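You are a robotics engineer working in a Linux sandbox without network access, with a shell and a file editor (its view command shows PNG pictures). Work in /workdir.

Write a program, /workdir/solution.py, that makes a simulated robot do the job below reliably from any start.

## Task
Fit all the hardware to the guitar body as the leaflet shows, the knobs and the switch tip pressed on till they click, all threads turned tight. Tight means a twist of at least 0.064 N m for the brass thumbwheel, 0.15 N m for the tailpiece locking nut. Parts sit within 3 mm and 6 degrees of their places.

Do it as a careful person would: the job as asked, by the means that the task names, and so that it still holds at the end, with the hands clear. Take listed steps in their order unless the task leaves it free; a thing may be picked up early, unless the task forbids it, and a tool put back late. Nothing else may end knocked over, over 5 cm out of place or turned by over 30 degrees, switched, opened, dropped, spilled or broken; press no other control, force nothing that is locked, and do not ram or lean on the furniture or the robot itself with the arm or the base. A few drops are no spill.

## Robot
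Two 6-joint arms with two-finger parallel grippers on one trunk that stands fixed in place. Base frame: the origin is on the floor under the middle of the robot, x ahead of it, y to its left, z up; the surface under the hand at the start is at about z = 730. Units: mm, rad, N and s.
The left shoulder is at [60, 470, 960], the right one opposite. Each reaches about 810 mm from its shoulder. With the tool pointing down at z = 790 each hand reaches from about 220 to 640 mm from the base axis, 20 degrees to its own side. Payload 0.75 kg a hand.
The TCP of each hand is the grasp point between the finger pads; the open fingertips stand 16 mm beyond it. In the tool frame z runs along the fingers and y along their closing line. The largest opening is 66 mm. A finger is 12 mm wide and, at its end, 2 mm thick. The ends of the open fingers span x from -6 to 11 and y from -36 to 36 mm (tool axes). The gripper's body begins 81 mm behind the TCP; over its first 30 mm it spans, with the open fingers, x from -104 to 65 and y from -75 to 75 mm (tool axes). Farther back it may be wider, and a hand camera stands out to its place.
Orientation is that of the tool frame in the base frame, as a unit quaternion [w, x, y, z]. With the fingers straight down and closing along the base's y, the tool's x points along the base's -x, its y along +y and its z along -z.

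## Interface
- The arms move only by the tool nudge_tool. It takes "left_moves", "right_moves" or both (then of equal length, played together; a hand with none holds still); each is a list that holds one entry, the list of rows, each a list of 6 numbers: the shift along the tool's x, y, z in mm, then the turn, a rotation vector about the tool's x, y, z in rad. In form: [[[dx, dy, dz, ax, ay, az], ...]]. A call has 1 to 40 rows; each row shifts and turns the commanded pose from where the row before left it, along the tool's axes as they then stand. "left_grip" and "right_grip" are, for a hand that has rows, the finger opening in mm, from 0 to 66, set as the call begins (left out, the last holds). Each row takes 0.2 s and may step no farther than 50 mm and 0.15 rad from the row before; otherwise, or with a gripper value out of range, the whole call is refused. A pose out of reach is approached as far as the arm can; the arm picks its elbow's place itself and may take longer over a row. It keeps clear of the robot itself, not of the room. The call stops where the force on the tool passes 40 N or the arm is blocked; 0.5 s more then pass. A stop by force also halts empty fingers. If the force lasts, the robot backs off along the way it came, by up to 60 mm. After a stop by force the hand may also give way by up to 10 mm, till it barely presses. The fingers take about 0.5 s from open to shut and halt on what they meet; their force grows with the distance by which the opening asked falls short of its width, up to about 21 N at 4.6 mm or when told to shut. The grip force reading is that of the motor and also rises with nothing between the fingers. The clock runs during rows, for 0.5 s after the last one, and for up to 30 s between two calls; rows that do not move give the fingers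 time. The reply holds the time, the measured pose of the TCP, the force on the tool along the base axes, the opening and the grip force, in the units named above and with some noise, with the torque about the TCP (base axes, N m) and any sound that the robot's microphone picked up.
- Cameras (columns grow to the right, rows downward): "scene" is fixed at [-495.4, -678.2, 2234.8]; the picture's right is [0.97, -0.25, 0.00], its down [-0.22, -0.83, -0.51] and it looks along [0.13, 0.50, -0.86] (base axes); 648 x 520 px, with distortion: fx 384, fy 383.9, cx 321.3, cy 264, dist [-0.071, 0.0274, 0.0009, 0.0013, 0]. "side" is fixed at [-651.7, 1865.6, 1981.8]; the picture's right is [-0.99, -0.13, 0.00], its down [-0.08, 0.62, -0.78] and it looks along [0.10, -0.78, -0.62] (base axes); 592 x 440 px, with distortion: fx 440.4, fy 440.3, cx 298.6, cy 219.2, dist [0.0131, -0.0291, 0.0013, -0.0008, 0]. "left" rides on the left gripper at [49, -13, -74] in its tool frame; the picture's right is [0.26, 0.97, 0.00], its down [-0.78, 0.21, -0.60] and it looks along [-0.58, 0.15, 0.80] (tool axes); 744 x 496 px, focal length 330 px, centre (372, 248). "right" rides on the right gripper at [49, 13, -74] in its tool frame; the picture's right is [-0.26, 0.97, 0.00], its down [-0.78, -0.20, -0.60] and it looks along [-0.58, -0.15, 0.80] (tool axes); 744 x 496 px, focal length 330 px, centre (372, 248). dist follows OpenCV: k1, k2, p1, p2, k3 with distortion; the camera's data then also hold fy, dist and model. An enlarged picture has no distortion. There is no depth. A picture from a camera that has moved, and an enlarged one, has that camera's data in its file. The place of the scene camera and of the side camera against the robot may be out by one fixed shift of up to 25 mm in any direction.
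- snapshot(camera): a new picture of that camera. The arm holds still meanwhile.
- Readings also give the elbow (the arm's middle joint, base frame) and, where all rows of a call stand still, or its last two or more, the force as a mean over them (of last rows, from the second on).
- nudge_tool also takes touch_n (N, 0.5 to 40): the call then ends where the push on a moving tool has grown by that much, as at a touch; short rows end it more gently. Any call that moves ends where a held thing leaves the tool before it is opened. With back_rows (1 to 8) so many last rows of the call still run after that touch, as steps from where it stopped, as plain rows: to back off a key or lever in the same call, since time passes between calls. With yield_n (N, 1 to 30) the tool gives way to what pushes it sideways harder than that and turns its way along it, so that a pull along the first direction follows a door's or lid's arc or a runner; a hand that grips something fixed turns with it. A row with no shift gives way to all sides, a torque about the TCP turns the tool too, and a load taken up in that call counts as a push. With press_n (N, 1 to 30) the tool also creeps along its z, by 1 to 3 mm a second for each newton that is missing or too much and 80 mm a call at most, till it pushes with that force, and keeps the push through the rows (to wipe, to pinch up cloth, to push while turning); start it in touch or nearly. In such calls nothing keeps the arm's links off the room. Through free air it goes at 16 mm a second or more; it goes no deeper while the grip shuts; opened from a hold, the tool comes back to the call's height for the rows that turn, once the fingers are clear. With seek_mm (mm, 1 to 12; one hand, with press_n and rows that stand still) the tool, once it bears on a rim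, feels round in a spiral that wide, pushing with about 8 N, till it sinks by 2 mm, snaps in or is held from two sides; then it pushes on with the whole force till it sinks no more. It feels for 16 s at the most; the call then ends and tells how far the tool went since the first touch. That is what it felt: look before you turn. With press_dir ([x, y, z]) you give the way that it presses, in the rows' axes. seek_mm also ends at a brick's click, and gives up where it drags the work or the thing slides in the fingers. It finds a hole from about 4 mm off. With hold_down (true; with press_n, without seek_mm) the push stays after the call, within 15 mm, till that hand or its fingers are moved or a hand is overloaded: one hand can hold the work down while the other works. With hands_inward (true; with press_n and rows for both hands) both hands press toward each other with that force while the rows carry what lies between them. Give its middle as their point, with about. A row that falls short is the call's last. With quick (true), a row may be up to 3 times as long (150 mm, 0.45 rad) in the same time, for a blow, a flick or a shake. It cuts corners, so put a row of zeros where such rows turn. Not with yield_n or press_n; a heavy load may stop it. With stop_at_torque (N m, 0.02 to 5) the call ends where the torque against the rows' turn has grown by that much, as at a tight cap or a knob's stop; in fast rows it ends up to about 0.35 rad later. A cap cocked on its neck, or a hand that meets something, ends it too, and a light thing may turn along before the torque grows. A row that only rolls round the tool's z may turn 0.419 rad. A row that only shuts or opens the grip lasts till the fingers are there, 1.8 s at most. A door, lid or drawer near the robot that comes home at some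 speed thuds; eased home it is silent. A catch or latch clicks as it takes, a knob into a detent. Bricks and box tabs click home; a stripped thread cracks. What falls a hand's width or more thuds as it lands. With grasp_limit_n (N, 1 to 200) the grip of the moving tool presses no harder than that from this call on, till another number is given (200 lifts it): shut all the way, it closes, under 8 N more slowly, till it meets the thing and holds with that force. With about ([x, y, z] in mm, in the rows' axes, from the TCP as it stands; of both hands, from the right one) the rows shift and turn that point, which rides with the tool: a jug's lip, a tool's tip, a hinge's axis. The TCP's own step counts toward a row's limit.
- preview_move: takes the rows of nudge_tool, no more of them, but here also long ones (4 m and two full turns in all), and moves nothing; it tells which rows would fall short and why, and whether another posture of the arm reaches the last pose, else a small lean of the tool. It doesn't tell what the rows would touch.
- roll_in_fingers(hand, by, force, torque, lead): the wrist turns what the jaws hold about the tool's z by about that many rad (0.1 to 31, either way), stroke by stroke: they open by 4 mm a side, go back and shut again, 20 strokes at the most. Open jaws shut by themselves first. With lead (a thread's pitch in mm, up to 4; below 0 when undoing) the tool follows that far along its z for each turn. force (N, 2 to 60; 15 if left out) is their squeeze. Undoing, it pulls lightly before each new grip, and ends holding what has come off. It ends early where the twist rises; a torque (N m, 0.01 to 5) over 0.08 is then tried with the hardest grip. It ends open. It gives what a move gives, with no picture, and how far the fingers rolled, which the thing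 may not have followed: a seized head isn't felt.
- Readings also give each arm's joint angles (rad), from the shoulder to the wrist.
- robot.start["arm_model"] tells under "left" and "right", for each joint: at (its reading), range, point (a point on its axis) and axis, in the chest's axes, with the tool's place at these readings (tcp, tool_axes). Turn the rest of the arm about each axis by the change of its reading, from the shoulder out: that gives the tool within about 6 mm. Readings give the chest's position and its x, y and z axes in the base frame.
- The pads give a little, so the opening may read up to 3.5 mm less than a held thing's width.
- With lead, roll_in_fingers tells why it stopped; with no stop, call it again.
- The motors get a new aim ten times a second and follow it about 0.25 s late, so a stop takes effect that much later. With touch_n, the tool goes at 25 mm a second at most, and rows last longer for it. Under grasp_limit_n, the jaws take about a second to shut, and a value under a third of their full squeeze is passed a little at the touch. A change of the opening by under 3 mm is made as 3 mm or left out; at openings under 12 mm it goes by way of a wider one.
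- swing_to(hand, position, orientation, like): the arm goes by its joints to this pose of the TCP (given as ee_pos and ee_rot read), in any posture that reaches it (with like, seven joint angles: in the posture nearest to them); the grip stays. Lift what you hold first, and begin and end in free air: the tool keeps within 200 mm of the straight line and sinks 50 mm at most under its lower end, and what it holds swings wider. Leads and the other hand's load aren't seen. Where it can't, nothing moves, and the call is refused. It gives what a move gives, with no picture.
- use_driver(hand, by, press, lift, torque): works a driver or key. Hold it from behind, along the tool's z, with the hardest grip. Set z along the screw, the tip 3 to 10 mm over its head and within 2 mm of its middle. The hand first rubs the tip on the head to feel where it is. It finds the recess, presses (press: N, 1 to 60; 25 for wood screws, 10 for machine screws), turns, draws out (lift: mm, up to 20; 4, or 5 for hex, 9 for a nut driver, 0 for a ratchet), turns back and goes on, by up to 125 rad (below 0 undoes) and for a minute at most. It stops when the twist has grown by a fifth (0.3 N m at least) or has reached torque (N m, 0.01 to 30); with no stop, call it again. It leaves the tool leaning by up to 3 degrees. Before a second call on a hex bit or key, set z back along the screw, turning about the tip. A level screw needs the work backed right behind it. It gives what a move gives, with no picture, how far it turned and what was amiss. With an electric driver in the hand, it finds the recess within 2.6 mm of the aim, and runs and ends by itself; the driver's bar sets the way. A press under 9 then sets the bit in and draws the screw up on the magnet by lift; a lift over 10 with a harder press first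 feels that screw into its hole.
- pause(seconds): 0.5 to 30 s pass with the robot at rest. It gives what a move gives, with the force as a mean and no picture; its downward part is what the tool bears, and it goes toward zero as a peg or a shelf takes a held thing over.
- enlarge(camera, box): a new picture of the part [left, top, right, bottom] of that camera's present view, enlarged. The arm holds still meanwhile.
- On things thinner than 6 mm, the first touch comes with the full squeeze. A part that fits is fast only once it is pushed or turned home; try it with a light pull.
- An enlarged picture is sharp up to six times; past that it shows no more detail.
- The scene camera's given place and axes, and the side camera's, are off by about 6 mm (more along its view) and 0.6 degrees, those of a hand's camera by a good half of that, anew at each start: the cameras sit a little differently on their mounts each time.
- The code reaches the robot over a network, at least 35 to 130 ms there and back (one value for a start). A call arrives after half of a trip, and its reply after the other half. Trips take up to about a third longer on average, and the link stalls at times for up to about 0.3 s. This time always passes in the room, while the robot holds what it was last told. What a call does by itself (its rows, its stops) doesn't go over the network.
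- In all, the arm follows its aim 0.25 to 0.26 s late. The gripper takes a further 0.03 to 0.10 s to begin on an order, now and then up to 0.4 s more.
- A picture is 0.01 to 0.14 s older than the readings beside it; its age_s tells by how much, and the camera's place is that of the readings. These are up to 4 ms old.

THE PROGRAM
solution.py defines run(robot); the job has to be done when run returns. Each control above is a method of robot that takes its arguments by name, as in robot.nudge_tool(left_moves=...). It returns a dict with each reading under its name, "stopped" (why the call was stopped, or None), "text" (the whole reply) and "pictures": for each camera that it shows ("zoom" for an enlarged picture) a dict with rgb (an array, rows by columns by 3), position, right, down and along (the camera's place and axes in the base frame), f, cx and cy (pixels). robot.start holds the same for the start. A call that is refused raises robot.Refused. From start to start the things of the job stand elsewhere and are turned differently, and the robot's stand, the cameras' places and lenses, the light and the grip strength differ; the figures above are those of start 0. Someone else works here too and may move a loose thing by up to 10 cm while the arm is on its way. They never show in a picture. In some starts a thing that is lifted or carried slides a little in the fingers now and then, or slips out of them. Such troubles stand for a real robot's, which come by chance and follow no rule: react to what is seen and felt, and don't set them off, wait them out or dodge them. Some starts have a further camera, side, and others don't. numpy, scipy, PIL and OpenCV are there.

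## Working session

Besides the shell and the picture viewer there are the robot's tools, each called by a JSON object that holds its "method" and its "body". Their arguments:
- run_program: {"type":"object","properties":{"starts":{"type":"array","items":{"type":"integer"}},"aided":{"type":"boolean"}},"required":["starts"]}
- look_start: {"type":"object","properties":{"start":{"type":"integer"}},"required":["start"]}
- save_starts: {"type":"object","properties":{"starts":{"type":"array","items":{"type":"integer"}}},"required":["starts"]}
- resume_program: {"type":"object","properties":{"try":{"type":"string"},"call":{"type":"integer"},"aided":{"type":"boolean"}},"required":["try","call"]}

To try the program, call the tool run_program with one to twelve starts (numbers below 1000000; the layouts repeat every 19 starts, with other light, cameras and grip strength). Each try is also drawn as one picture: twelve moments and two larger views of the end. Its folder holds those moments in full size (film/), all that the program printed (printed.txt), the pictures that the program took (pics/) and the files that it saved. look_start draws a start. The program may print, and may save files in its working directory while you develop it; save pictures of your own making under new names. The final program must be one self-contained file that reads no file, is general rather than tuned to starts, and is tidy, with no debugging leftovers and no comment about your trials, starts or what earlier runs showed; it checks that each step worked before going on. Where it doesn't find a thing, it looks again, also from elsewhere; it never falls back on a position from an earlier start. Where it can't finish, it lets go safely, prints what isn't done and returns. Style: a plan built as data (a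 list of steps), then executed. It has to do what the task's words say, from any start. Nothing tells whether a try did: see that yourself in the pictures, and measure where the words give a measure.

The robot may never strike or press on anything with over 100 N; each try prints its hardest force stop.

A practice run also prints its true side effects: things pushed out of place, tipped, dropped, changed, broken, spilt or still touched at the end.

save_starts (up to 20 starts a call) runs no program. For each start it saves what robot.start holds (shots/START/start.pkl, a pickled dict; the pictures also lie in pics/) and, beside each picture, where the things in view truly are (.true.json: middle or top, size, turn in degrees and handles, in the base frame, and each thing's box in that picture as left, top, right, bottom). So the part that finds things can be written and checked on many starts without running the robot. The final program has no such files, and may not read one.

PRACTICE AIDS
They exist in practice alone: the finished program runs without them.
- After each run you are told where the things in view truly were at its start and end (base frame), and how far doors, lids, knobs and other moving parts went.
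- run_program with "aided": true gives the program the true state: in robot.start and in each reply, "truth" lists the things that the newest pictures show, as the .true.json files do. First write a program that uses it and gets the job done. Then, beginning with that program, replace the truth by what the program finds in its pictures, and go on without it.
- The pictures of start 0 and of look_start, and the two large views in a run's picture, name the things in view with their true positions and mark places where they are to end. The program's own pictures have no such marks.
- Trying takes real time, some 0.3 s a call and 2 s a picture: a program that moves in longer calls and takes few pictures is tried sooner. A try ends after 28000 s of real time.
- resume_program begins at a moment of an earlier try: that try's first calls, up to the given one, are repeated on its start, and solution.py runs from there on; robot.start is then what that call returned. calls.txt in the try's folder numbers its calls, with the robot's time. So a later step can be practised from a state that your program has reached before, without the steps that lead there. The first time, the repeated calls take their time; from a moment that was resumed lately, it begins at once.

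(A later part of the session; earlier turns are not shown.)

```bash
cd /workdir; cat src/k_job.py
```

```text
# ----------------------------------------------------------------------------
# The job.
# ----------------------------------------------------------------------------
@dataclass
class Step:
    kind: Kind
    place: tuple
    entry: float        # heights of the part's underside: where it meets its place,
    loose: float        # where it is let go,
    seat: float         # and where it ends
    fasten: str
    colour: str = ""
    twist: float = 0.0      # N m, to make it tight
    pitch: float = 0.0
    push: float = 0.0       # N, to start it onto its place
    snap: float = 0.0       # N, to make it click

    def __str__(self):
        return f"{self.colour} {self.kind.name} at {self.place}".strip()


PLAN = [
    *[Step(WHEEL, xy, 62.5, 48.7, 43.7, "screw", twist=0.064, pitch=0.78) for xy in POSTS],
    Step(BRIDGE, (0, 48), 62.5, 49.5, 49.5, "lay"),
    *[Step(SHIM, xy, TOP, 38.5, FLOOR, "sink") for xy in CAVITIES],
    *[Step(PICKUP, xy, TOP, 33.5, 33.5, "lay") for xy in CAVITIES],
    *[Step(SURROUND, xy, 53.0, TOP, TOP, "lay") for xy in CAVITIES],
    Step(TAILPIECE, (0, 102), 64.0, 45.0, 45.0, "lay"),
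    *[Step(NUT, xy, 64.0, 62.6, 56.9, "screw", twist=0.15, pitch=0.9) for xy in STUDS],
    *[Step(KNOB, xy, 54.0, 45.9, 44.5, "click", "white", snap=14) for xy in VOLUME_POTS],
    *[Step(KNOB, xy, 54.0, 45.9, 44.5, "click", "black", snap=14) for xy in TONE_POTS],
    Step(TIP, SWITCH, 59.0, 52.5, 48.5, "click", push=8, snap=11),
]

EVERYWHERE = grid(-195, 195, -480, 480, 30)
ENDS = np.array([xy for xy in grid(-195, 165, -450, 450, 30)
                 if height_at(BARE, xy) < FLOOR and not -200 < xy[1] < 0])


class Job:
    def __init__(self, robot, plan):
        self.robot, self.left_to_do, self.bench = robot, list(plan), Bench()
        self.arms = [Arm(robot, side) for side in ("left", "right")]
        self.arm = None             # the one at work; the other is parked
        self.last_seen = None       # where a part went missing
        self.stocked = False        # whether the bench has been looked over

    def use(self, arm):
        if self.arm not in (arm, None):
            park(self.arm)
        self.arm = arm
        if not arm.awake:
            wake(arm, self.bench)
        return arm

    def begin(self):
        for arm in self.arms:
            arm.calibrate_mount(self.robot.start["pictures"][arm.side])
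            arm.swing(parked(arm))

    # -- Finding the parts

    def loose(self, kind):
        return [p for p in self.bench.parts if p.kind is kind and not p.fitted]

    def missing(self, kinds=KINDS):
        return [k for k in kinds if len(self.loose(k)) < sum(step.kind is k for step in self.left_to_do)]

    def take_stock(self, kinds):
        """Looks, ever farther, till every part of these kinds that is still needed is known."""
        rounds = [(ENDS, 230), (EVERYWHERE, 230), (EVERYWHERE, 170)]
        if self.last_seen is not None:
            rounds.insert(0, (EVERYWHERE[np.linalg.norm(EVERYWHERE - self.last_seen[:2], axis=1) < 125], 210))
        for places, distance in rounds:
            for arm in sorted(self.arms, key=lambda a: a is not self.arm):
                mine = places[(places[:, 1] > -60) == (arm.side == "left")]
                if len(mine) and self.missing(kinds):
                    self.search(self.use(arm), mine, distance)
        self.last_seen = None

    def search(self, arm, places, distance):
        levels = (8, 50) if height_at(BARE, places).max() > FLOOR else (8,)
        found = recognise(tour(arm, self.bench, places, distance), self.bench, self.bench.parts, levels)
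        doubtful = []
        for part in sorted(found, key=lambda p: -p.merit):
            if part.merit > 0.58 and part.kind in self.missing():
                self.bench.parts.append(part)
            elif part.kind.round and not any(overlap(part, p, 8) for p in self.bench.parts if not p.kind.round):
                doubtful.append(part)
        for part in doubtful[:6]:
            if any(kind.round for kind in self.missing()) and (arm.side == "left" or self.stocked or part.merit > 0.45):
                with suppress(Lost):
                    part = self.inspect(part)
                    if part.kind in self.missing():
                        self.bench.parts.append(part)

    def peer(self, middle, radius, way):
        arms = self.arms[::-1] if middle[1] < -60 else self.arms
        with suppress(Lost):
            return peer(self.use(arms[0]), self.bench, middle, radius, way)
        return peer(self.use(arms[1]), self.bench, middle, radius, way)

    def inspect(self, part):
        """Looks at a small part closely from two sides: what it is, how it lies, and where its hole is."""
        for attempt in range(2):
            axis = unit(part.T[:3, 2] * (1, 1, 0))
            ways = (axis, -axis) if abs(part.T[2, 2]) < 0.6 else heading(np.array([0.6, 2.6]) + attempt)
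            views = [self.peer(part.middle, 25, (0.85 + 0.4 * attempt) * way - EZ) for way in ways]
            part = identify(views, part.middle, self.bench.heights(loose=False))
            orient(views, part)
            real = part.merit > 0.3 and not is_false(views, part) and not is_fixture(part)
            if real and (part.oriented or attempt or part.kind is WHEEL):
                return part
        raise Lost(f"no part is to be seen at {part.middle.round()}")

    def part_for(self, step):
        if not self.stocked or self.last_seen is not None or not self.loose(step.kind):
            self.take_stock([step.kind] if self.stocked else KINDS)
            self.stocked = True
        parts = self.loose(step.kind)
        if step.colour and sorted(p.colour for p in parts) != sorted(s.colour for s in self.left_to_do if s.colour):
            self.take_stock([step.kind])
            for part in self.loose(step.kind):
                with suppress(Lost):
                    part.colour = self.inspect(part).colour
        parts = [p for p in self.loose(step.kind) if p.colour == step.colour]
        if not parts:
            raise Trouble(f"no {step.kind.name} is to be found")
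        return min(parts, key=lambda p: norm(p.middle[:2] - step.place))

    # -- Fitting one part

    def seat_of(self, step):
        """A surround goes where its pickup is; all else where the leaflet says."""
        for part in self.bench.parts:
            if step.kind is SURROUND and part.kind is PICKUP and part.fitted and norm(part.T[:2, 3] - step.place) < 3:
                return pose((*part.T[:2, 3], step.seat), about_axis(2, np.arctan2(part.T[1, 0], part.T[0, 0])))
        return pose((*step.place, step.seat))

    def carry(self, step, part):
        """Brings a part onto its place, by way of other places where one hold won't do."""
        for _ in range(7):
            if part.kind in CAPS and not part.oriented and abs(part.T[2, 2]) < 0.6:
                seen = self.inspect(part)
                part.kind, part.T, part.colour, part.oriented = seen.kind, seen.T, seen.colour, seen.oriented
                if (part.kind, part.colour) != (step.kind, step.colour):
                    raise Trouble(f"that is a {part.kind.name}")
            route = Route(self.arms, self.bench, part, at_height(self.seat_of(step), step.loose))
            arm = self.use(route.arm)
            if pick(route, self.bench, part):
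                T, home = route.next_stop()
                if home:
                    insert(arm, self.bench, T, step.entry, step.push)
                    if not step.push:
                        lower(arm, T, 2.5)
                    return
                set_down(arm, self.bench, T)
        raise Trouble(f"the {part.kind.name} doesn't get to its place")

    def fit(self, step):
        part = self.part_for(step)
        try:
            if norm(part.T[:2, 3] - step.place) > 2.5 or part.T[2, 3] > step.entry - 1 or part.T[2, 2] < 0.96:
                self.carry(step, part)
            getattr(self, step.fasten)(step, part)
        except Lost:
            self.last_seen = part.middle
            self.bench.parts.remove(part)
            raise
        part.fitted = True

    def close_ups(self, part):
        """Enlarged pictures of a part, one after another: from where the hand is, then from elsewhere."""
        self.arm.grip(66)
        if norm(apply(self.arm.tool, PAD) - part.middle) < 75:
            yield zoom_on(self.arm, self.bench, part)
        for way in (EY, -EX):
            yield self.peer(part.middle, 0.6 * part.kind.length + 12, 0.8 * way - EZ)

    def measure(self, step, part):
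        """Sees how a part sits on its place. Tells whether it is home."""
        kind, seat = part.kind, self.seat_of(step)
        part.T = seat = seat if kind.round else min(seat @ spins(kind), key=lambda T: norm(gap(T, part.T)[3:]))
        home, near, far = [0.7, 0.7, 0.3, 0.006, 0.006, 0.03], (5, 3, 2), (16, 10, 6, 4, 3, 2)
        starts = [(seat, home, near), (seat, home, far)]
        starts += [(at_height(seat, z), [0.7, 0.7, 2, 0.04, 0.04, 0.03], far) for z in (step.seat, step.loose + 2)]
        cocked = [pose((*step.place, step.entry - 1), rot(way * lean * DEG))
                  for way, lean in product(heading(np.arange(10) * np.pi / 5), (18, 45)) if kind in CAPS]
        for zoom in self.close_ups(part):
            fits = [fit_edges([zoom], kind.edges, *start) for start in starts]
            fit = max(fits, key=lambda f: f.support + 0.06 * (f is fits[0] or f is fits[1]))
            if fit.support < 0.55:
                fits = [fit_edges([zoom], kind.edges, T, [0.7, 0.7, 1, 0.15, 0.15, 0.03], far[1:]) for T in cocked]
                fit = max([fit] + fits, key=lambda f: f.support + 0.25 * (f is fit))
            if fit.support > 0.4:
                break
        else:
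            raise Lost(f"the {step} isn't to be seen there")
        off, part.T = gap(seat, fit.T), fit.T
        self.dev = zoom, fit, off
        if part.T[2, 2] < 0.96:
            raise Trouble(f"the {step} sits askew")
        return norm(off[:2]) < 2.2 and abs(off[2]) < 1.5 and norm(off[3:5]) < 4 * DEG

    def tamp(self, part, point, forces, over=None):
        """Presses on a point with the tips of the shut fingers. Gives the height at which they rest."""
        space = Space(self.bench, part, width=0)
        poses = pose(point) @ spins(KNOB) @ np.array([poke(a * DEG) for a in range(-42, 49, 6) if a])[:, None]
        costs = np.array([space.costs(arm, poses) + 0.3 * (arm is not self.arm) for arm in self.arms])
        best = np.unravel_index(costs.argmin(), costs.shape)
        if np.isinf(costs[best]):
            raise Trouble(f"no hand can press on the {part.kind.name}")
        arm, T = self.use(self.arms[best[0]]), poses[best[1:]]
        tip = apply(inverse(T), point)
        hover(arm, self.bench, T, 20, grip=0)
        look(arm, self.bench)
        reach(arm, shifted(T, 4 * EZ), tip, (1.0, 2))
        for depth in (-1, -3):
            arm.move(shifted(T, depth * EZ), 2, tip, learn=0)
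        arm.press(forces, tip, point[:2] if over is None else over)
        height = apply(arm.tool, tip)[2]
        arm.ease()
        arm.move(drawn_in(arm, shifted(T, HOVER * EZ)), 8)
        return height

    def lay(self, step, part):
        if self.arm.held:
            self.arm.push(3, part.T[:3, 3])
            let_go(self.arm, self.bench)
        for _ in range(3):
            if self.measure(step, part):
                return
            kind = part.kind
            top = apply(part.T, kind.points * (0.9 if kind is SURROUND else 0.6) + (kind.height + kind.crown) * EZ)
            self.tamp(part, top[top[:, 2].argmax()], [8])
        raise Trouble(f"the {step} doesn't lie flat")

    def sink(self, step, part):
        """The fingers don't fit in the cavity: the part is let down into it and then pressed flat."""
        if self.arm.held:
            let_go(self.arm, self.bench)
        part.T, top = self.seat_of(step), step.seat + part.kind.height
        for x in (0, 20, -20, 0):
            height = self.tamp(part, np.r_[step.place, top] + x * EX, [6]) - top
            if height < -2:
                raise Lost(f"the {step} isn't there")
            if height < 2.5 and x == 0:
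                return
        raise Trouble(f"the {step} doesn't lie flat")

    def click(self, step, part):
        """Presses a part on, first while it is held and then, if it hasn't clicked, with the fingertips."""
        forces = step.snap * np.linspace(0.75, 1.55, 9)
        if self.arm.held and not self.arm.clicks:
            with suppress(Trouble):
                coax(self.arm, forces)
        if self.arm.held:
            let_go(self.arm, self.bench)
        for harder in (1, 1, 1.15, 1.3, None):
            home = self.measure(step, part)
            if any(arm.clicks for arm in self.arms) or home and not harder:
                return
            if harder:
                self.tamp(part, apply(part.T, 2 * part.kind.middle), harder * forces, step.place)
        raise Trouble(f"the {step} doesn't click home")

    def screw(self, step, part):
        if self.arm.held:
            self.arm.push(3, part.T[:3, 3])
            let_go(self.arm, self.bench)
        part.T = self.seat_of(step)
        screwing = Screwing(self.arms, self.bench, step, part)
        self.use(screwing.arm)
        if not screwing.work():
            print(f"{step}: it turns no farther, but the twist could not be felt")

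    # -- The whole

    def put_away(self, arm):
        """Puts down what a hand holds: on a free place, else where it came from, else where it is."""
        with suppress(Trouble):
            space = Space(self.bench, arm.held)
            stops, costs = map(np.array, zip((arm.held.origin, 1), *space.stages(arm.held.kind)))
            set_down(arm, self.bench, best_stop(arm, space, stops, costs)[0])
        if holds_on(arm):
            with suppress(Trouble):
                set_down(arm, self.bench, arm.held.origin)
        if holds_on(arm):
            with suppress(Trouble):
                lower(arm, at_height(held_at(arm), TABLE), 0)
            let_go(arm, self.bench)

    def recover(self):
        """Empties the hand and brings it clear."""
        arm = self.arm
        if holds_on(arm):
            self.put_away(arm)
        if arm.held:
            arm.held, self.last_seen = None, arm.tool[:3, 3]
        arm.grip(min(arm.opening + 10, 66))
        rise(arm)

    def attempt(self, step):
        """Tries a step till it is done, some times at the most. Tells whether it is."""
        for arm in self.arms:
            arm.clicks, arm.mishaps = 0, []
            arm.jolt(2)
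        for _ in range(6):
            try:
                self.fit(step)
                return True
            except Exception as trouble:
                print(f"{step}: {trouble}")
                if not isinstance(trouble, Lost) and self.arm:
                    self.arm.mishaps.append(self.arm.tool)
            with suppress(Exception):
                self.recover()
        return False

    def work(self):
        self.begin()
        while self.left_to_do and self.attempt(self.left_to_do[0]):
            self.left_to_do.pop(0)
        for _ in range(3):
            with suppress(Trouble):
                return park(self.arm)


def run(robot):
    job = Job(robot, PLAN)
    try:
        job.work()
    finally:
        for step in job.left_to_do:
            print("not done:", step)
```

```bash
cd /workdir; cat src/j_handle.py; cat src/e_bench.py src/f_sight.py
```

```text
# ----------------------------------------------------------------------------
# Taking parts up, and putting them down, on or in.
# ----------------------------------------------------------------------------
PAD = np.array([PAD_X, 0, FINGER_END])
PECKS = [np.zeros(3)] * 4 + [r * heading(np.array(a * np.pi / 3)) for r in (1.3, 2.4) for a in (0, 3, 1, 4, 2, 5)]


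def reach(arm, T, about=PAD, within=(1.6, 0.8), grip=None):
    """Moves to pose T, and goes again while the readings show it off sideways or in height."""
    for leeway in (1, 1, 1.3, 1.7, 2.2, 3, 3):
        arm.move(T, 5, about, grip=grip)
        miss = apply(arm.tool, about) - apply(T, about)
        if norm(miss[:2]) < within[0] * leeway ** 0.5 and abs(miss[2]) < within[1] * leeway:
            break
    return miss


def descend(arm, T, up=EZ, short=3.5):
    """Brings the open fingers down round a part to pose T, or that short of it, in steps so as not to bear on anything."""
    height = (apply(arm.tool, PAD) - apply(T, PAD)) @ up
    for h in np.linspace(height, 3, int(max(height + 3, 0) / 9) + 1)[1:]:
        arm.move(shifted(T, h * up), 6, PAD, learn=0.1)
        if (apply(arm.tool, PAD) - apply(T, PAD)) @ up > h + 5:
            if reach(arm, shifted(T, h * up), within=(2, 2))[2] > max(5, short - h):
                raise Trouble("the fingers meet something on their way down")
    if reach(arm, T)[2] > short:
        raise Trouble("the fingers don't get down")


def hover(arm, bench, T, height, grip=None):
    T = shifted(T, height * EZ)
    travel(arm, T, grip)
    if arm.tool[2, 3] > T[2, 3] + 25:
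        look(arm, bench)
    arm.move(drawn_in(arm, T))


def zoom_on(arm, bench, part):
    look(arm, bench)
    return close_up(arm, apply(inverse(arm.tool) @ part.T, part.kind.corners))


def grips(arm, kind):
    return -3.6 < arm.opening - kind.width < 3


def holds_on(arm):
    return arm.held is not None and grips(arm, arm.held.kind)


def pick(route, bench, part):
    """Takes a part up as planned. Tells False if it lies so differently that a new plan is needed."""
    arm, kind = route.arm, part.kind
    hover(arm, bench, backed_off(route.tool), 0, grip=66)
    zoom = zoom_on(arm, bench, part)
    seen = fit_part([zoom], kind, slid([zoom], kind, part.T, 6)[0], bench.heights(part, loose=False), (10, 6, 4, 3, 2))
    if seen.merit < 0.3 or is_false([zoom], seen):
        raise Lost(f"the {kind.name} isn't at {part.middle.round()}")
    shift = seen.middle - part.middle
    turn = turn_onto(part.T[:3, 2], seen.T[:3, 2]) if kind.round else gap(part.T, seen.T)[3:]
    T = shifted(turned(route.tool, turn, part.middle), shift)
    part.T = seen.T
    if orient([zoom], part) or norm(shift) > 6 or norm(turn) > 0.2 or np.isinf(route.space.costs(arm, T)):
        return False
    up = unit(EZ - T[2, 1] * T[:3, 1])
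    reach(arm, shifted(T, (kind.height + 6) * up), within=(2.5, 4), grip=route.space.opening(T))
    overlap = apply(part.T, kind.corners)[:, 2].max() - apply(T, finger_points(kind.width))[:, 2].min()
    descend(arm, T, up, np.clip(overlap - 4, 3.5, 7))
    arm.grip(0)
    if not grips(arm, kind):
        raise Lost(f"the fingers shut on {arm.opening} mm, not on the {kind.name}")
    bench.parts.remove(part)
    part.T = squared(kind, inverse(arm.tool) @ part.T, EY)
    part.T[1, 3] -= part.middle[1]
    arm.held, part.origin = part, arm.tool @ part.T
    arm.move(drawn_in(arm, shifted(arm.tool, 22 * up)), 5)
    check_hold(arm)
    return True


def check_hold(arm):
    """Sees how the held part lies between the fingers. Tells whether it was seen well."""
    part, kind = arm.held, arm.held.kind
    if not grips(arm, kind):
        raise Trouble(f"the {kind.name} has left the fingers")
    zoom = close_up(arm, apply(part.T, kind.corners))
    zoom.T = arm.mount
    askew = 0.015 + norm(part.T[1, [0, 2]])
    spread, about = [2, 0.7, 2, askew, 0.08, askew], part.middle
    fits = [fit_edges([zoom], kind.edges, part.T, spread, (5, 3, 2), about=about)]
    for slide, pitch in [(0 * EZ, 0)] + list(product((0 * EZ, 4 * EZ, 4 * EX, -4 * EX), (-0.2, 0, 0.2))):
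        T = shifted(turned(part.T, pitch * EY, PAD - 3 * EZ), slide)
        fits.append(fit_edges([zoom], kind.edges, T, spread, (16, 10, 6, 4, 3, 2), about=apply(T, kind.middle)))
        if max(fits[0].support, fits[1].support) > 0.7:
            break
    fit = max(fits, key=lambda f: f.support - 0.015 * norm(apply(f.T, kind.middle) - about)
              - 0.4 * norm(f.T[:3, 2] - part.T[:3, 2]))
    if fit.support > 0.35:
        part.T = squared(kind, fit.T, EY)
    arm.dev = zoom, fit
    if fit.support > 0.55 and orient([zoom], part):
        raise Trouble(f"the {kind.name} is the other way round")
    return fit.support > 0.45


def held_at(arm):
    return arm.tool @ arm.held.T


def bring(arm, T, step, learn=0.2):
    """Moves the held part to pose T."""
    arm.move(T @ inverse(arm.held.T), step, arm.held.T[:3, 3], learn=learn)


def at_height(T, z):
    return shifted(T, (z - T[2, 3]) * EZ)


def lower(arm, T, beyond):
    """Lowers the held part toward pose T and a little beyond, till it bears on something."""
    goal = held_at(arm)[2, 3]
    while goal > T[2, 3] - beyond and held_at(arm)[2, 3] - goal < 3:
        goal = max(goal - 4, T[2, 3] - beyond)
        bring(arm, at_height(T, goal), 2, learn=0)


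def let_go(arm, bench):
    part, arm.held = arm.held, None
    part.T = arm.tool @ part.T
    bench.parts.append(part)
    arm.ease()
    arm.grip(Space(bench, part).opening(arm.tool))
    arm.move(drawn_in(arm, shifted(arm.tool, HOVER * EZ)), 6)


def set_down(arm, bench, T):
    part = arm.held
    hover(arm, bench, T @ inverse(part.T), 14)
    look(arm, bench)
    check_hold(arm)
    bring(arm, shifted(T, 4 * EZ), 4)
    lower(arm, T, 2)
    let_go(arm, bench)
    part.T = shifted(T, (part.middle - apply(T, part.kind.middle)) * (1, 1, 0))


def coax(arm, forces):
    """Pushes the held part on till it clicks, steering so that it stays upright. Tells whether it does."""
    R, seen = arm.tool[:3, :3], True
    for force in forces:
        arm.push(force, arm.held.middle, -7 * held_at(arm)[:2, 2], R)
        if arm.clicks:
            return True
        seen = check_hold(arm)
        if not seen or held_at(arm)[2, 2] < np.cos(18 * DEG):
            break
    return seen and held_at(arm)[2, 2] > np.cos(9 * DEG)


def insert(arm, bench, T, entry, push):
    """Pecks with the held part at the height where it meets its place, till it slips on or in.

    A part that fits tightly gets a push with each peck."""
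    part, mouth, drop = arm.held, at_height(T, entry), entry - T[2, 3]
    sunk = entry - min(1.2, drop - 1.3)
    hover(arm, bench, mouth @ inverse(part.T), 10)
    for k, aside in enumerate(PECKS[::2 if push else 1]):
        if k % 2 == 0 or push:
            look(arm, bench)
            check_hold(arm)
        bring(arm, shifted(mouth, aside + 3 * EZ), 4)
        bring(arm, shifted(mouth, aside - 3.2 * EZ), 2, learn=0)
        if push:
            check_hold(arm)
            if coax(arm, push * np.linspace(0.4, 1, 6)) and held_at(arm)[2, 3] < entry - 2.5:
                return
        elif held_at(arm)[2, 3] < sunk:
            bring(arm, shifted(mouth, -4 * EZ), 2, learn=0)
            check_hold(arm)
            underside = apply(held_at(arm), part.kind.points)
            if underside[:, 2].max() < sunk + 0.2 and norm((underside.mean(0) - T[:3, 3])[:2]) < drop:
                return
        if arm.clicks:
            return
        arm.move(shifted(arm.tool, (entry + 8 - held_at(arm)[2, 3]) * EZ), 6, learn=0.1)
    raise Trouble(f"the {part.kind.name} doesn't go into its place")


class Screwing:
    """One hand's strokes that turn a part down its thread till it is tight."""
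    RESISTS = 0.095     # N m; a twist that stands out from the reading's noise

    def __init__(self, arms, bench, step, part):
        space, self.arms = Space(bench, part), arms
        self.arm, self.poses = stroke(arms, space, part, (0,) if part.kind is WHEEL else (2, 4.8))
        self.wide = min(space.opening(T) for T in self.poses)
        self.bench, self.step, self.z, self.notch = bench, step, step.loose, 0
        self.idle = [0.0] * 8       # the twists that are read while the part turns freely

    def at(self, notch, above=-0.5):
        return shifted(self.poses[notch], max(self.z + above - self.step.seat, 0) * EZ)

    def gauge(self):
        """Looks how high the part stands. Gives the notches by which it can still be turned."""
        step, view = self.step, look(self.arm, self.bench)
        fits = [fit_edges([view], step.kind.edges, pose((*step.place, z)), [0.3, 0.3, 3, 0.01, 0.01, 0.01], (6, 4, 3, 2))
                for z in np.r_[self.z, np.linspace(step.seat, step.loose, 4)]]
        fit = max(fits, key=lambda f: f.support + 0.03 * (f is fits[0]))
        self.dev = view, fit
        if view.located and fit.support < 0.25:
            raise Lost(f"the {step} isn't to be seen there")
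        if view.located and fit.support > 0.45:
            self.z = max(fit.T[2, 3], step.seat)
        return (self.z - step.seat) / step.pitch * FULL_TURN

    def take_hold(self):
        descend(self.arm, self.at(0))
        self.arm.grip(0)
        for arm in self.arms:
            arm.jolt()
        if not grips(self.arm, self.step.kind):
            raise Trouble(f"the fingers shut on {self.arm.opening} mm, not on the {self.step}")

    def turn(self, notches):
        path = []
        while len(path) < notches and self.notch < len(self.poses) - 1:
            self.notch += 1
            self.z = max(self.z - self.step.pitch / FULL_TURN, self.step.seat)
            path.append(self.at(self.notch))
        self.arm.follow(self.arm.joints_for(path), learn=0)

    def turn_back(self, lift):
        """Opens, and goes back to the stroke's beginning at this height above it. Gives the stroke's length."""
        notches, self.notch = self.notch, 0
        self.arm.ease(grip=self.wide)
        path = [self.at(notches, above) for above in np.linspace(1, lift, int(lift / 4) + 2)]
        self.arm.follow(self.arm.joints_for(path + [self.at(k, lift) for k in range(notches)[::-1]]), learn=0)
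        return notches

    def run_down(self):
        """Long strokes, up to most of a turn from the seat. Gives the notches that are left."""
        for _ in range(9):
            left = self.gauge()
            notches = int(min(left - 0.7 * FULL_TURN, 2 * FULL_TURN))
            if notches < 0.4 * FULL_TURN:
                return left
            while notches > 3:
                self.take_hold()
                self.turn(notches)
                self.idle.append(self.arm.twist)
                notches -= self.turn_back(1.5)
        raise Trouble(f"the {self.step} doesn't screw down")

    def wring(self):
        """One short stroke, which ends soon after the part resists. Gives the highest twist."""
        self.take_hold()
        twists = [0.0, 0.0]
        while self.notch < min(12, len(self.poses) - 1) and twists[-2] < self.RESISTS:
            self.turn(2)
            twists.append(self.arm.twist - np.mean(self.idle))
        self.devtwists = twists
        return max(twists)

    def work(self):
        """Tells whether the part has resisted the twist asked for, again and again."""
        hover(self.arm, self.bench, self.at(0), 14, grip=self.wide)
        left, proof = self.run_down() + 0.25 * FULL_TURN, 0.0
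        while True:
            twist = self.wring()
            proof = proof + min(twist / (1.35 * self.step.twist), 1) ** 2 if twist > self.RESISTS else proof / 2
            left -= self.notch
            if left < (0 if proof >= 4 else -1.5 * FULL_TURN):
                break
            self.turn_back(self.step.kind.height + 2)
            look(self.arm, self.bench)
        self.arm.ease(grip=self.wide)
        self.arm.move(drawn_in(self.arm, self.at(self.notch, 16)), 6)
        if self.gauge() > 1.8 * FULL_TURN:
            raise Trouble(f"the {self.step} stops short of its seat")
        return proof >= 4


# ----------------------------------------------------------------------------
# What is known of the bench: the parts' poses, and a height map of everything on it.
# ----------------------------------------------------------------------------
MAP_CORNER, MAP_SIZE = np.array([-340, -660]), (760, 1320)
LEAFLET_X = 222


@dataclass(eq=False)
class Part:
    kind: Kind
    T: np.ndarray               # in the work frame; in the tool's frame while it is held
    colour: str = ""
    fitted: bool = False
    oriented: bool = False      # whether it is known which end has the hole
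    merit: float = 0.0          # how well it was recognised
    origin: np.ndarray = None   # its pose where it was last taken up

    @property
    def middle(self):
        return apply(self.T, self.kind.middle)


def paint(heights, points, z):
    corners = np.round((np.asarray(points)[:, :2] - MAP_CORNER)[:, ::-1] * 8).astype(np.int32)
    cv2.fillPoly(heights, [corners], float(z), shift=3)


def height_at(heights, points):
    i, j = np.moveaxis(np.round(points[..., :2] - MAP_CORNER).astype(int), -1, 0)
    return heights[np.clip(i, 0, MAP_SIZE[0] - 1), np.clip(j, 0, MAP_SIZE[1] - 1)]


def widened(heights, by):
    return cv2.dilate(heights, cv2.getStructuringElement(cv2.MORPH_ELLIPSE, (2 * by + 1, 2 * by + 1)))


def bare_heights():
    heights = np.full(MAP_SIZE, TABLE, np.float32)
    x0, x1, y0, y1 = BOARD
    paint(heights, rounded_box(x1 - x0, y1 - y0, 8)[0] + ((x0 + x1) / 2, (y0 + y1) / 2, 0), 0)
    paint(heights, binding(200)[0], TOP)
    for xy in CAVITIES:
        paint(heights, rounded_box(71, 39, 2)[0] + (*xy, 0), FLOOR)
    for x, y, length, width in BARS:
        paint(heights, rounded_box(length, width, 0.1)[0] + (x, y, 0), 7)
    for xy in PEGS:
        paint(heights, circle((*xy, 0), 5), 7)
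    pins = [(POSTS, 6, 1.5), (POSTS, 2.5, 20.5), (STUDS, 7, 3), (STUDS, 3, 22),
            (VOLUME_POTS + TONE_POTS, 6, 2.6), (VOLUME_POTS + TONE_POTS, 3, 12),
            ([SWITCH], 16, 1), ([SWITCH], 7, 5), ([SWITCH], 1.8, 17)]
    for places, radius, height in pins:
        for xy in places:
            paint(heights, circle((*xy, 0), radius), TOP + height)
    heights[LEAFLET_X - MAP_CORNER[0]:] = 300
    return heights


BARE = bare_heights()


class Bench:
    def __init__(self):
        self.parts = []

    def heights(self, without=None, loose=True):
        heights = BARE.copy()
        for part in self.parts:
            if part is not without and (loose or part.fitted):
                own = np.full(MAP_SIZE, TABLE, np.float32)
                corners = apply(part.T, part.kind.corners)
                paint(own, cv2.convexHull(corners[:, :2].astype(np.float32))[:, 0], corners[:, 2].max())
                heights = np.maximum(heights, own)
        return heights

    def in_sight(self, points, eye, without=None):
        """Which points nothing on the bench hides from the eye."""
        rises = np.array([1.5, 3, 4.5, 6, 8, 10, 12.5, 15, 18, 21, 25, 30, 36, 43, 50])
        way = eye - points
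        on_way = points[:, None] + way[:, None] * rises[:, None] / np.maximum(way[:, None, 2:], 1)
        return (height_at(self.heights(without), on_way) < on_way[..., 2]).all(1)


# ----------------------------------------------------------------------------
# Seeing: where a hand is against the guitar, and where a part is.
# ----------------------------------------------------------------------------
def find_guitar(view):
    """Searches a picture from high up for the guitar on its board; gives its pose as seen."""
    least = view.image.min(2)
    red, green, blue = np.moveaxis(view.image / (view.image.mean(2, keepdims=True) + 20), 2, 0)
    cues = np.clip(np.dstack([(least - cv2.morphologyEx(least, cv2.MORPH_OPEN, np.ones((9, 9)))) / 60,
                              ((green + blue) / 2 - red) / 0.2 * (green > 0.8 * blue),
                              (red - blue) / 0.4 - 1]), 0, 1).astype(np.float32)
    cell, half, span, eye = 4.0, np.array([300, 450]), 200, view.T[:3, 3]
    x, y = np.meshgrid(*[np.arange(-h - span, h + span, cell / 2) for h in half], indexing="ij")
    grid = np.dstack([x, y, np.full_like(x, TOP)])
    uv = view.project(grid)
    seen = view.sees(uv.reshape(-1, 2)).reshape(x.shape) & (view.depth(grid) > 20)
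    above = cv2.resize(view.sample(uv, cues) * seen[..., None], None, fx=0.5, fy=0.5, interpolation=cv2.INTER_AREA)
    x0, x1, y0, y1 = BOARD
    body = binding(200)[0][:, :2]
    board = eye[:2] + (np.array([(x0, y0), (x1, y0), (x1, y1), (x0, y1)]) - eye[:2]) * (eye[2] - TOP) / eye[2]
    best = -np.inf, None
    for yaw, scale in product(np.arange(-16, 17, 4) * DEG, (0.9, 0.95, 1.0, 1.05, 1.1)):
        R = about_axis(2, yaw)
        outline, slab = [((p @ R[:2, :2].T * scale + half) / cell)[:, ::-1].round().astype(np.int32)
                         for p in (body, board)]
        white, teal, warm = np.zeros((3, *(2 * half / cell).astype(int)), np.float32)
        cv2.polylines(white, [outline], False, 8)
        cv2.fillPoly(teal, [slab], 0.08)
        cv2.fillPoly(teal, [outline], -0.04)
        cv2.fillPoly(warm, [outline], 0.05)
        ridge = cv2.GaussianBlur(white, (0, 0), 1.8) - cv2.GaussianBlur(white, (0, 0), 5)
        pattern = np.dstack([ridge, teal - 0.04, warm - 0.02])
        _, score, _, (j, i) = cv2.minMaxLoc(cv2.matchTemplate(above, pattern, cv2.TM_CCORR))
        if score > best[0]:
            middle = np.array([i * cell - span, j * cell - span, TOP])
            best = score, pose(eye + (middle - eye) / scale - TOP * EZ, R)
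    return best[1]


def align(arm, view, E, mask, guess=np.eye(4)):
    """Corrects from these edges in a picture where the hand is thought to be. Tells whether they were found."""
    H, prior = arm.doubt()
    tool, spread, fits = arm.tool, np.sqrt(np.diag(prior)), []
    view.T = tool @ arm.mount
    reach = 3 * view.f * (spread[:3].max() / max(view.T[2, 3] - TOP, 60) + spread[3:].max())
    for widen in (1, 2.5):
        rounds = [r for r in (25, 25, 16, 10, 6, 4) if r <= max(reach * widen, 6)] + [3, 2]
        fits.append(fit_edges([view], E, guess, np.linalg.inv(prior * widen ** 2), rounds, [mask],
                              tool[:3, 3], np.eye(4)))
        if fits[-1].support > 0.8:
            break
    fit = max(fits, key=lambda f: f.support)
    found = fit.support > 0.55 and fit.count >= 20
    if found:
        arm.correct(H, prior, inverse(fit.T) @ tool, fit.cov)
    view.fits.append((fit, E, mask, found))
    return found


def look(arm, bench, search=False):
    """Takes a picture, and learns from the edges of the guitar and of its board where the hand is."""
    view, on_guitar = arm.view(), arm.on_guitar
    view.fits = []
    mask = view.mask([apply(arm.tool @ arm.held.T, arm.held.kind.corners)], 6, view.hidden) if arm.held else view.hidden
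    guess = find_guitar(view) if search else np.eye(4)
    eye = apply(inverse(guess), view.T[:3, 3])
    guitar, board = (E[bench.in_sight(E[:, :3], eye)] for E in (GUITAR_EDGES, BOARD_EDGES))
    if search:
        view.located = align(arm, view, np.vstack([guitar, board]), mask, guess)
    else:
        sight = eye - guitar[:, :3]
        guitar = guitar[sight[:, 2] > (sight ** 2).sum(1) / 900]
        shown = [view.sees(view.project(E[:, :3]), mask).sum() for E in (guitar, board)]
        view.located = False
        for E in (guitar, board) if 2 * shown[0] > shown[1] else (board, guitar):
            arm.on_guitar = E is guitar
            view.located |= align(arm, view, E, mask)
        arm.on_guitar = on_guitar
    view.T = arm.tool @ arm.mount
    return view


def close_up(arm, points):
    """An enlarged picture of the region of these points, given in the tool's frame; 4 pixels to a mm."""
    camera = (points - arm.mount[:3, 3]) @ arm.mount[:3, :3]
    uv = 330 * camera[:, :2] / np.maximum(camera[:, 2:], 10) + (372, 248)
    whole = np.array([744, 496])
    size = whole * np.clip(((np.ptp(uv, axis=0) + 30) / whole).max(), 0.28, 0.9)
    corner = np.clip((uv.min(0) + uv.max(0) - size) / 2, 0, whole - size)
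    return arm.view([int(v) for v in np.r_[corner, corner + size]], 4.0 * camera[:, 2].mean())
```

```bash
cd /workdir; cat dev/y1.py; cat dev/gm.py; cd dev; export PYTHONPATH=$PYTHONPATH:.; python3 gm.py 035 2>&1 | head -80
```

```text
VERBOSE = False
def r1(v, n=1): return np.round(np.asarray(v, float), n).tolist()
def tl(T): return int(round(np.degrees(np.arccos(np.clip(-T[2,2],-1,1)))*(1 if T[2,0]<0 else -1)))
ROB = []
def say(*a): print(f'[{ROB[0].n} {ROB[0].t:.0f}s]', *a, file=DETAIL, flush=True)
DETAIL = open('detail.txt', 'a')
def over(name, z, kind, T): overlay(f'{z.pic:03d}{name}', z, [(moved(kind.edges(apply(inverse(T), z.T[:3,3]), .25), T), (0,255,0), None)])
def tr(kind):
    rep = next((e[4] for e in LOG[::-1] if e[0] == 'call'), {}); a = ARMS[0]
    if not rep.get('truth') or kind is None: return ''
    c = CENTRE[START % 19]; p = held_at(a)[:2, 3] if a.held else a.tool[:2, 3]
    t = [(norm(np.array(t['centre'][:2]) - c - p), t) for t in rep['truth'] if kind.name in t['name']]
    if not t: return 'T-'
    t = min(t, key=lambda x: x[0])[1]
    return 'T%s t%d' % (r1(np.array(t['centre']) - (*c, 739 + (kind.height + kind.crown) / 2)), t['tilt'])
CENTRE = {k: v for ks, v in [((0,), (449,-50)), ((1,4,10,14,18), (449,50)), ((2,), (499,0)), ((3,8,9), (549,0)), ((5,), (499,-50)), ((6,11,12,15), (449,0)), ((7,), (449,100)), ((13,), (499,100)), ((16,), (499,50)), ((17,), (549,100))] for k in ks}
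ARMS = [None]; KIND = [None]; START = int(os.getcwd().split('start')[1].split('_')[0])
def wrapf(name, after=None, before=None, cls=None):
    f = getattr(cls, name) if cls else globals()[name]
    def g(*a, **k):
        b = before(*a, **k) if before else None
        r = f(*a, **k)
        if after: after(r, b, *a, **k)
        return r
    setattr(cls, name, g) if cls else globals().__setitem__(name, g)
def sg(v, p): return [s and round(float(s), 2) for s in hole_signs(v, p)] if p.kind in CAPS else ''
def _ch(r, b, arm):
    z, f = arm.dev; d = gap(b, arm.held.T); say('  hold', r1(d[:3]), r1(np.degrees(d[3:])), 'sup %.2f' % f.support, 'w', arm.opening, 'p', z.pic, r1(held_at(arm)[:3, 3]), tr(arm.held.kind), sg([z], arm.held)); over('hold', z, arm.held.kind, f.T)
wrapf('check_hold', _ch, lambda arm: arm.held.T.copy())
def _fp(r, b, views, kind, T, ground, reaches):
    if reaches[0] == 10: say('  seen', kind.name, r1(r.middle), r1(r.T[:3,2],2), 'merit %.2f' % r.merit, 'p', views[0].pic, sg(views, r), shade(views, r) if kind is KNOB else ''); over('seen', views[0], kind, r.T)
wrapf('fit_part', _fp)
def _id(r, b, views, middle, g):
    say('  identify', r1(middle), '->', r.colour, r.kind.name, r1(r.middle), r1(r.T[:3,2],2), '%.2f' % r.merit, [s and round(float(s),2) for s in hole_signs(views, r)])
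    for v in views: over('id', v, r.kind, r.T)
wrapf('identify', _id)
wrapf('pick', None, lambda route, bench, part: say(' PICK', part.kind.name, r1(part.middle), route.arm.side, 'tilt', tl(route.tool), 'cost %.1f' % route.cost))
wrapf('set_down', None, lambda arm, bench, T: say(' STAGE', r1(T[:3,3]), r1(T[:3,2],2), 'tilt', tl(T @ inverse(arm.held.T))))
wrapf('insert', None, lambda arm, bench, T, *e: say(' INSERT', 'tilt', tl(T @ inverse(arm.held.T))))
wrapf('reach', lambda r, b, arm, T, about=PAD, *a, **k: say('  reach', r1(apply(arm.tool, about) - apply(T, about)), 'n', ROB[0].n - b), lambda *a, **k: ROB[0].n)
wrapf('bring', lambda r, b, arm, T, *a, **k: say('   bring', r1(T[:3,3]), 'miss', r1(held_at(arm)[:3,3] - T[:3,3]), 'z %.1f' % held_at(arm)[2,3], 'Fz %.0f' % arm.force[2], 'CLICK' * arm.clicks, tr(KIND[0])))
wrapf('push', lambda r, b, arm, force, about, aside=(0, 0), R=None: say('   press', r1(force), r1(aside), r1(apply(arm.tool, about)), 'F', r1(arm.force,0), 'CLICK' * arm.clicks, tr(KIND[0])), cls=Arm)
def _me(r, b, job, step, part, **k):
    z, f, off = job.dev; say('  measure', r1(off[:3]), r1(np.degrees(off[3:])), 'sup %.2f' % f.support, r, 'p', z.pic, tr(KIND[0])); over('meas', z, part.kind, f.T)
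wrapf('measure', _me, cls=Job)
wrapf('tamp', lambda r, b, job, part, point, *force: say('  tamp', r1(point), '-> %.1f' % r), cls=Job)
wrapf('search', lambda r, b, job, *a: say(' SEARCH', [(p.colour[:1] + p.kind.name[-5:], r1(p.middle,0), round(float(p.merit),2)) for p in job.bench.parts if p not in b], 'missing', [k.name for k in job.missing()]), lambda job, *a: list(job.bench.parts), cls=Job)
wrapf('stroke', lambda r, b, *a: say(' STROKE', r[0].side, 'tilt', tl(r[1][0]), 'deg', 7.5 * (len(r[1]) - 1)))
def _fit(job, step): say('STEP', step); keep_state(job); KIND[0] = step.kind
def keep_state(job): _P(open(f'state{ROB[0].n}.pkl', 'wb')).dump(job)
wrapf('fit', None, _fit, cls=Job)
class Done(BaseException): pass
TROUBLES = []
_fit0 = Job.fit
def _fit3(job, step):
    try: return _fit0(job, step)
    except Exception as e:
        say('RECOVER', e if isinstance(e, Trouble) else traceback.format_exc(limit=-3)); TROUBLES.append((step, e)); raise
Job.fit = _fit3
_recover0 = Job.recover
def _recover(job):
    try: _recover0(job)
    except Exception: say('RECOVER FAILED', traceback.format_exc(limit=-2)); raise
    step, e = TROUBLES[-1]
    if sum(s is step for s, _ in TROUBLES) >= MAXT or 'to be found' in str(e): raise Skip
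Job.recover = _recover
class Skip(BaseException): pass
GROUPS = [(0,1,2), (3,5,7), (4,6,8), (9,10,11), (12,), (13,), (14,), (15,), (16,)]
_attempt0 = Job.attempt
def _attempt(job, step):
    try: return _attempt0(job, step)
    except Skip:
        g = [PLAN[k] for g in GROUPS for k in g if any(PLAN[n] is step for n in g)]
        job.left_to_do[1:] = [s for s in job.left_to_do[1:] if not any(s is x for x in g)]
        print('SKIPPED', step); say('SKIPPED', step); return True
Job.attempt = _attempt
MAXT = 4
def _guard(arm, *a, **k):
    ARMS[0] = arm
    if time.time() - T0 > CAP or os.path.exists('/workdir/STOP'): raise Done('time')
T0, CAP = time.time(), 900 if START < 1000 else 6300
wrapf('send', None, _guard, cls=Arm)
def _ga(r, b, s):
    v, f = s.dev; say('   gauge %.1f -> %.1f' % (b, s.z), r1(f.T[:3,3] - (*s.step.place, 0)), 'sup %.2f' % f.support, 'p', v.pic, tr(KIND[0]))
    if f.support < 0.6: over('gauge', v, s.step.kind, f.T)
wrapf('gauge', _ga, lambda s: s.z, cls=Screwing)
def yaw(s):
    rep = next((e[4] for e in LOG[::-1] if e[0] == 'call'), {})
    t = [t for t in rep.get('truth', []) if s.step.kind.name in t['name'] and norm(np.array(t['centre'][:2]) - CENTRE[START % 19] - s.step.place) < 12]
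    return 'yaw %d' % t[0]['yaw'] if t else ''
def _st(s, lift): say('   stroke', s.notch, 'z %.1f' % s.z, 'pad', r1(apply(s.arm.tool, PAD) - apply(s.at(s.notch), PAD)), 'tw %.2f' % s.arm.twist, yaw(s)) if lift < 2 else 0
wrapf('turn_back', None, _st, cls=Screwing)
wrapf('wring', lambda r, b, s: say('   wring', [int(100 * t) for t in s.devtwists[2:]], 'pad', r1(apply(s.arm.tool, PAD) - apply(s.at(s.notch), PAD)), yaw(s)), cls=Screwing)
wrapf('work', lambda r, b, s: say('   screwed', r, yaw(s)), cls=Screwing)
def _rd(r, b, arm, reply):
    h = reply['text'].partition('heard')[2].split('\n')[0]
    if h: say('   HEARD', h[:80])
wrapf('read', _rd, cls=Arm)
_look2 = look
def look(arm, bench, search=False):
    T = arm.tool; v = _look2(arm, bench, search); d = gap(T, arm.tool)
    say('  look', arm.side[0], 'GB'[not arm.on_guitar], 'p', v.pic, [('%.2f' % f.support, f.count) for f, *_ in v.fits], r1(d[:3]), 'slide', r1(arm.error[21:] * (1, 1, 57.3)), '' if v.located else 'NOT LOCATED'); return v
_print = print
def print(*a, **k):
    if 'file' not in k and str(a[0]).startswith('  look'): return
    _print(*a, **k)
SUBSETS = [range(17), (0,1,2), (9,10,11), (16,12), (3,4,5,6,7,8)]
def _fit2(job, step):
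    if len(PLAN) - len(job.left_to_do) >= job.count: raise Done
wrapf('fit', None, _fit2, cls=Job)
def run(robot):
    ROB.append(Tap(robot)); s = START; t0 = time.time()
    sub = list(SUBSETS[(s // 19) % 5 if s < 1000 else 0])
    try:
        job = Job(ROB[0], [PLAN[k] for k in sub + [k for k in range(17) if k not in sub]]); job.count = len(sub); job.work()
        print('left:', [str(x) for x in job.left_to_do][:2])
    except Done as e: print('ended', e)
    except Exception: traceback.print_exc(limit=-3, file=__import__('sys').stdout)
    print('rss', __import__('resource').getrusage(0).ru_maxrss // 1024, 'calls', ROB[0].n, 'pics', ROB[0].pic, 't', ROB[0].t, 'real %.0f' % (time.time() - t0), 'cpu %.0f' % time.process_time()); save_log()
import pickle,sys,re,numpy as np
for d in sys.argv[1:]:
    L=pickle.load(open(f'/workdir/runs/{d}/log.pkl','rb')); steps=[(int(m[1]),m[2]) for l in open(f'/workdir/runs/{d}/detail.txt') if (m:=re.match(r'\[(\d+) \d+s\] STEP (.*)',l))]
    last={}; out=[]
    for e in L:
        if e[0]!='call': continue
        for t in e[4].get('truth',[]):
            if 'guitar' in t['name'] or 'job board' in t['name']:
                v=(*np.round(t['centre'][:2]).astype(int).tolist(),int(t['yaw'])); k=t['name'][0]
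                if k in last and last[k][0]!=v:
                    s=[x for n,x in steps if n<e[1]][-1]; out.append(f"{k}{tuple(int(a) for a in np.array(v)-last[k][2])}@{last[k][1]}-{e[1]}:{s[:4]}")
                last[k]=(v,e[1],last[k][2] if k in last else np.array(v))
    print(d[-4:],' '.join(out))
Traceback (most recent call last):
  File "/workdir/dev/gm.py", line 3, in <module>
    L=pickle.load(open(f'/workdir/runs/{d}/log.pkl','rb')); steps=[(int(m[1]),m[2]) for l in open(f'/workdir/runs/{d}/detail.txt') if (m:=re.match(r'\[(\d+) \d+s\] STEP (.*)',l))]
                  ~~~~^^^^^^^^^^^^^^^^^^^^^^^^^^^^^^^^^^^
FileNotFoundError: [Errno 2] No such file or directory: '/workdir/runs/035/log.pkl'
```

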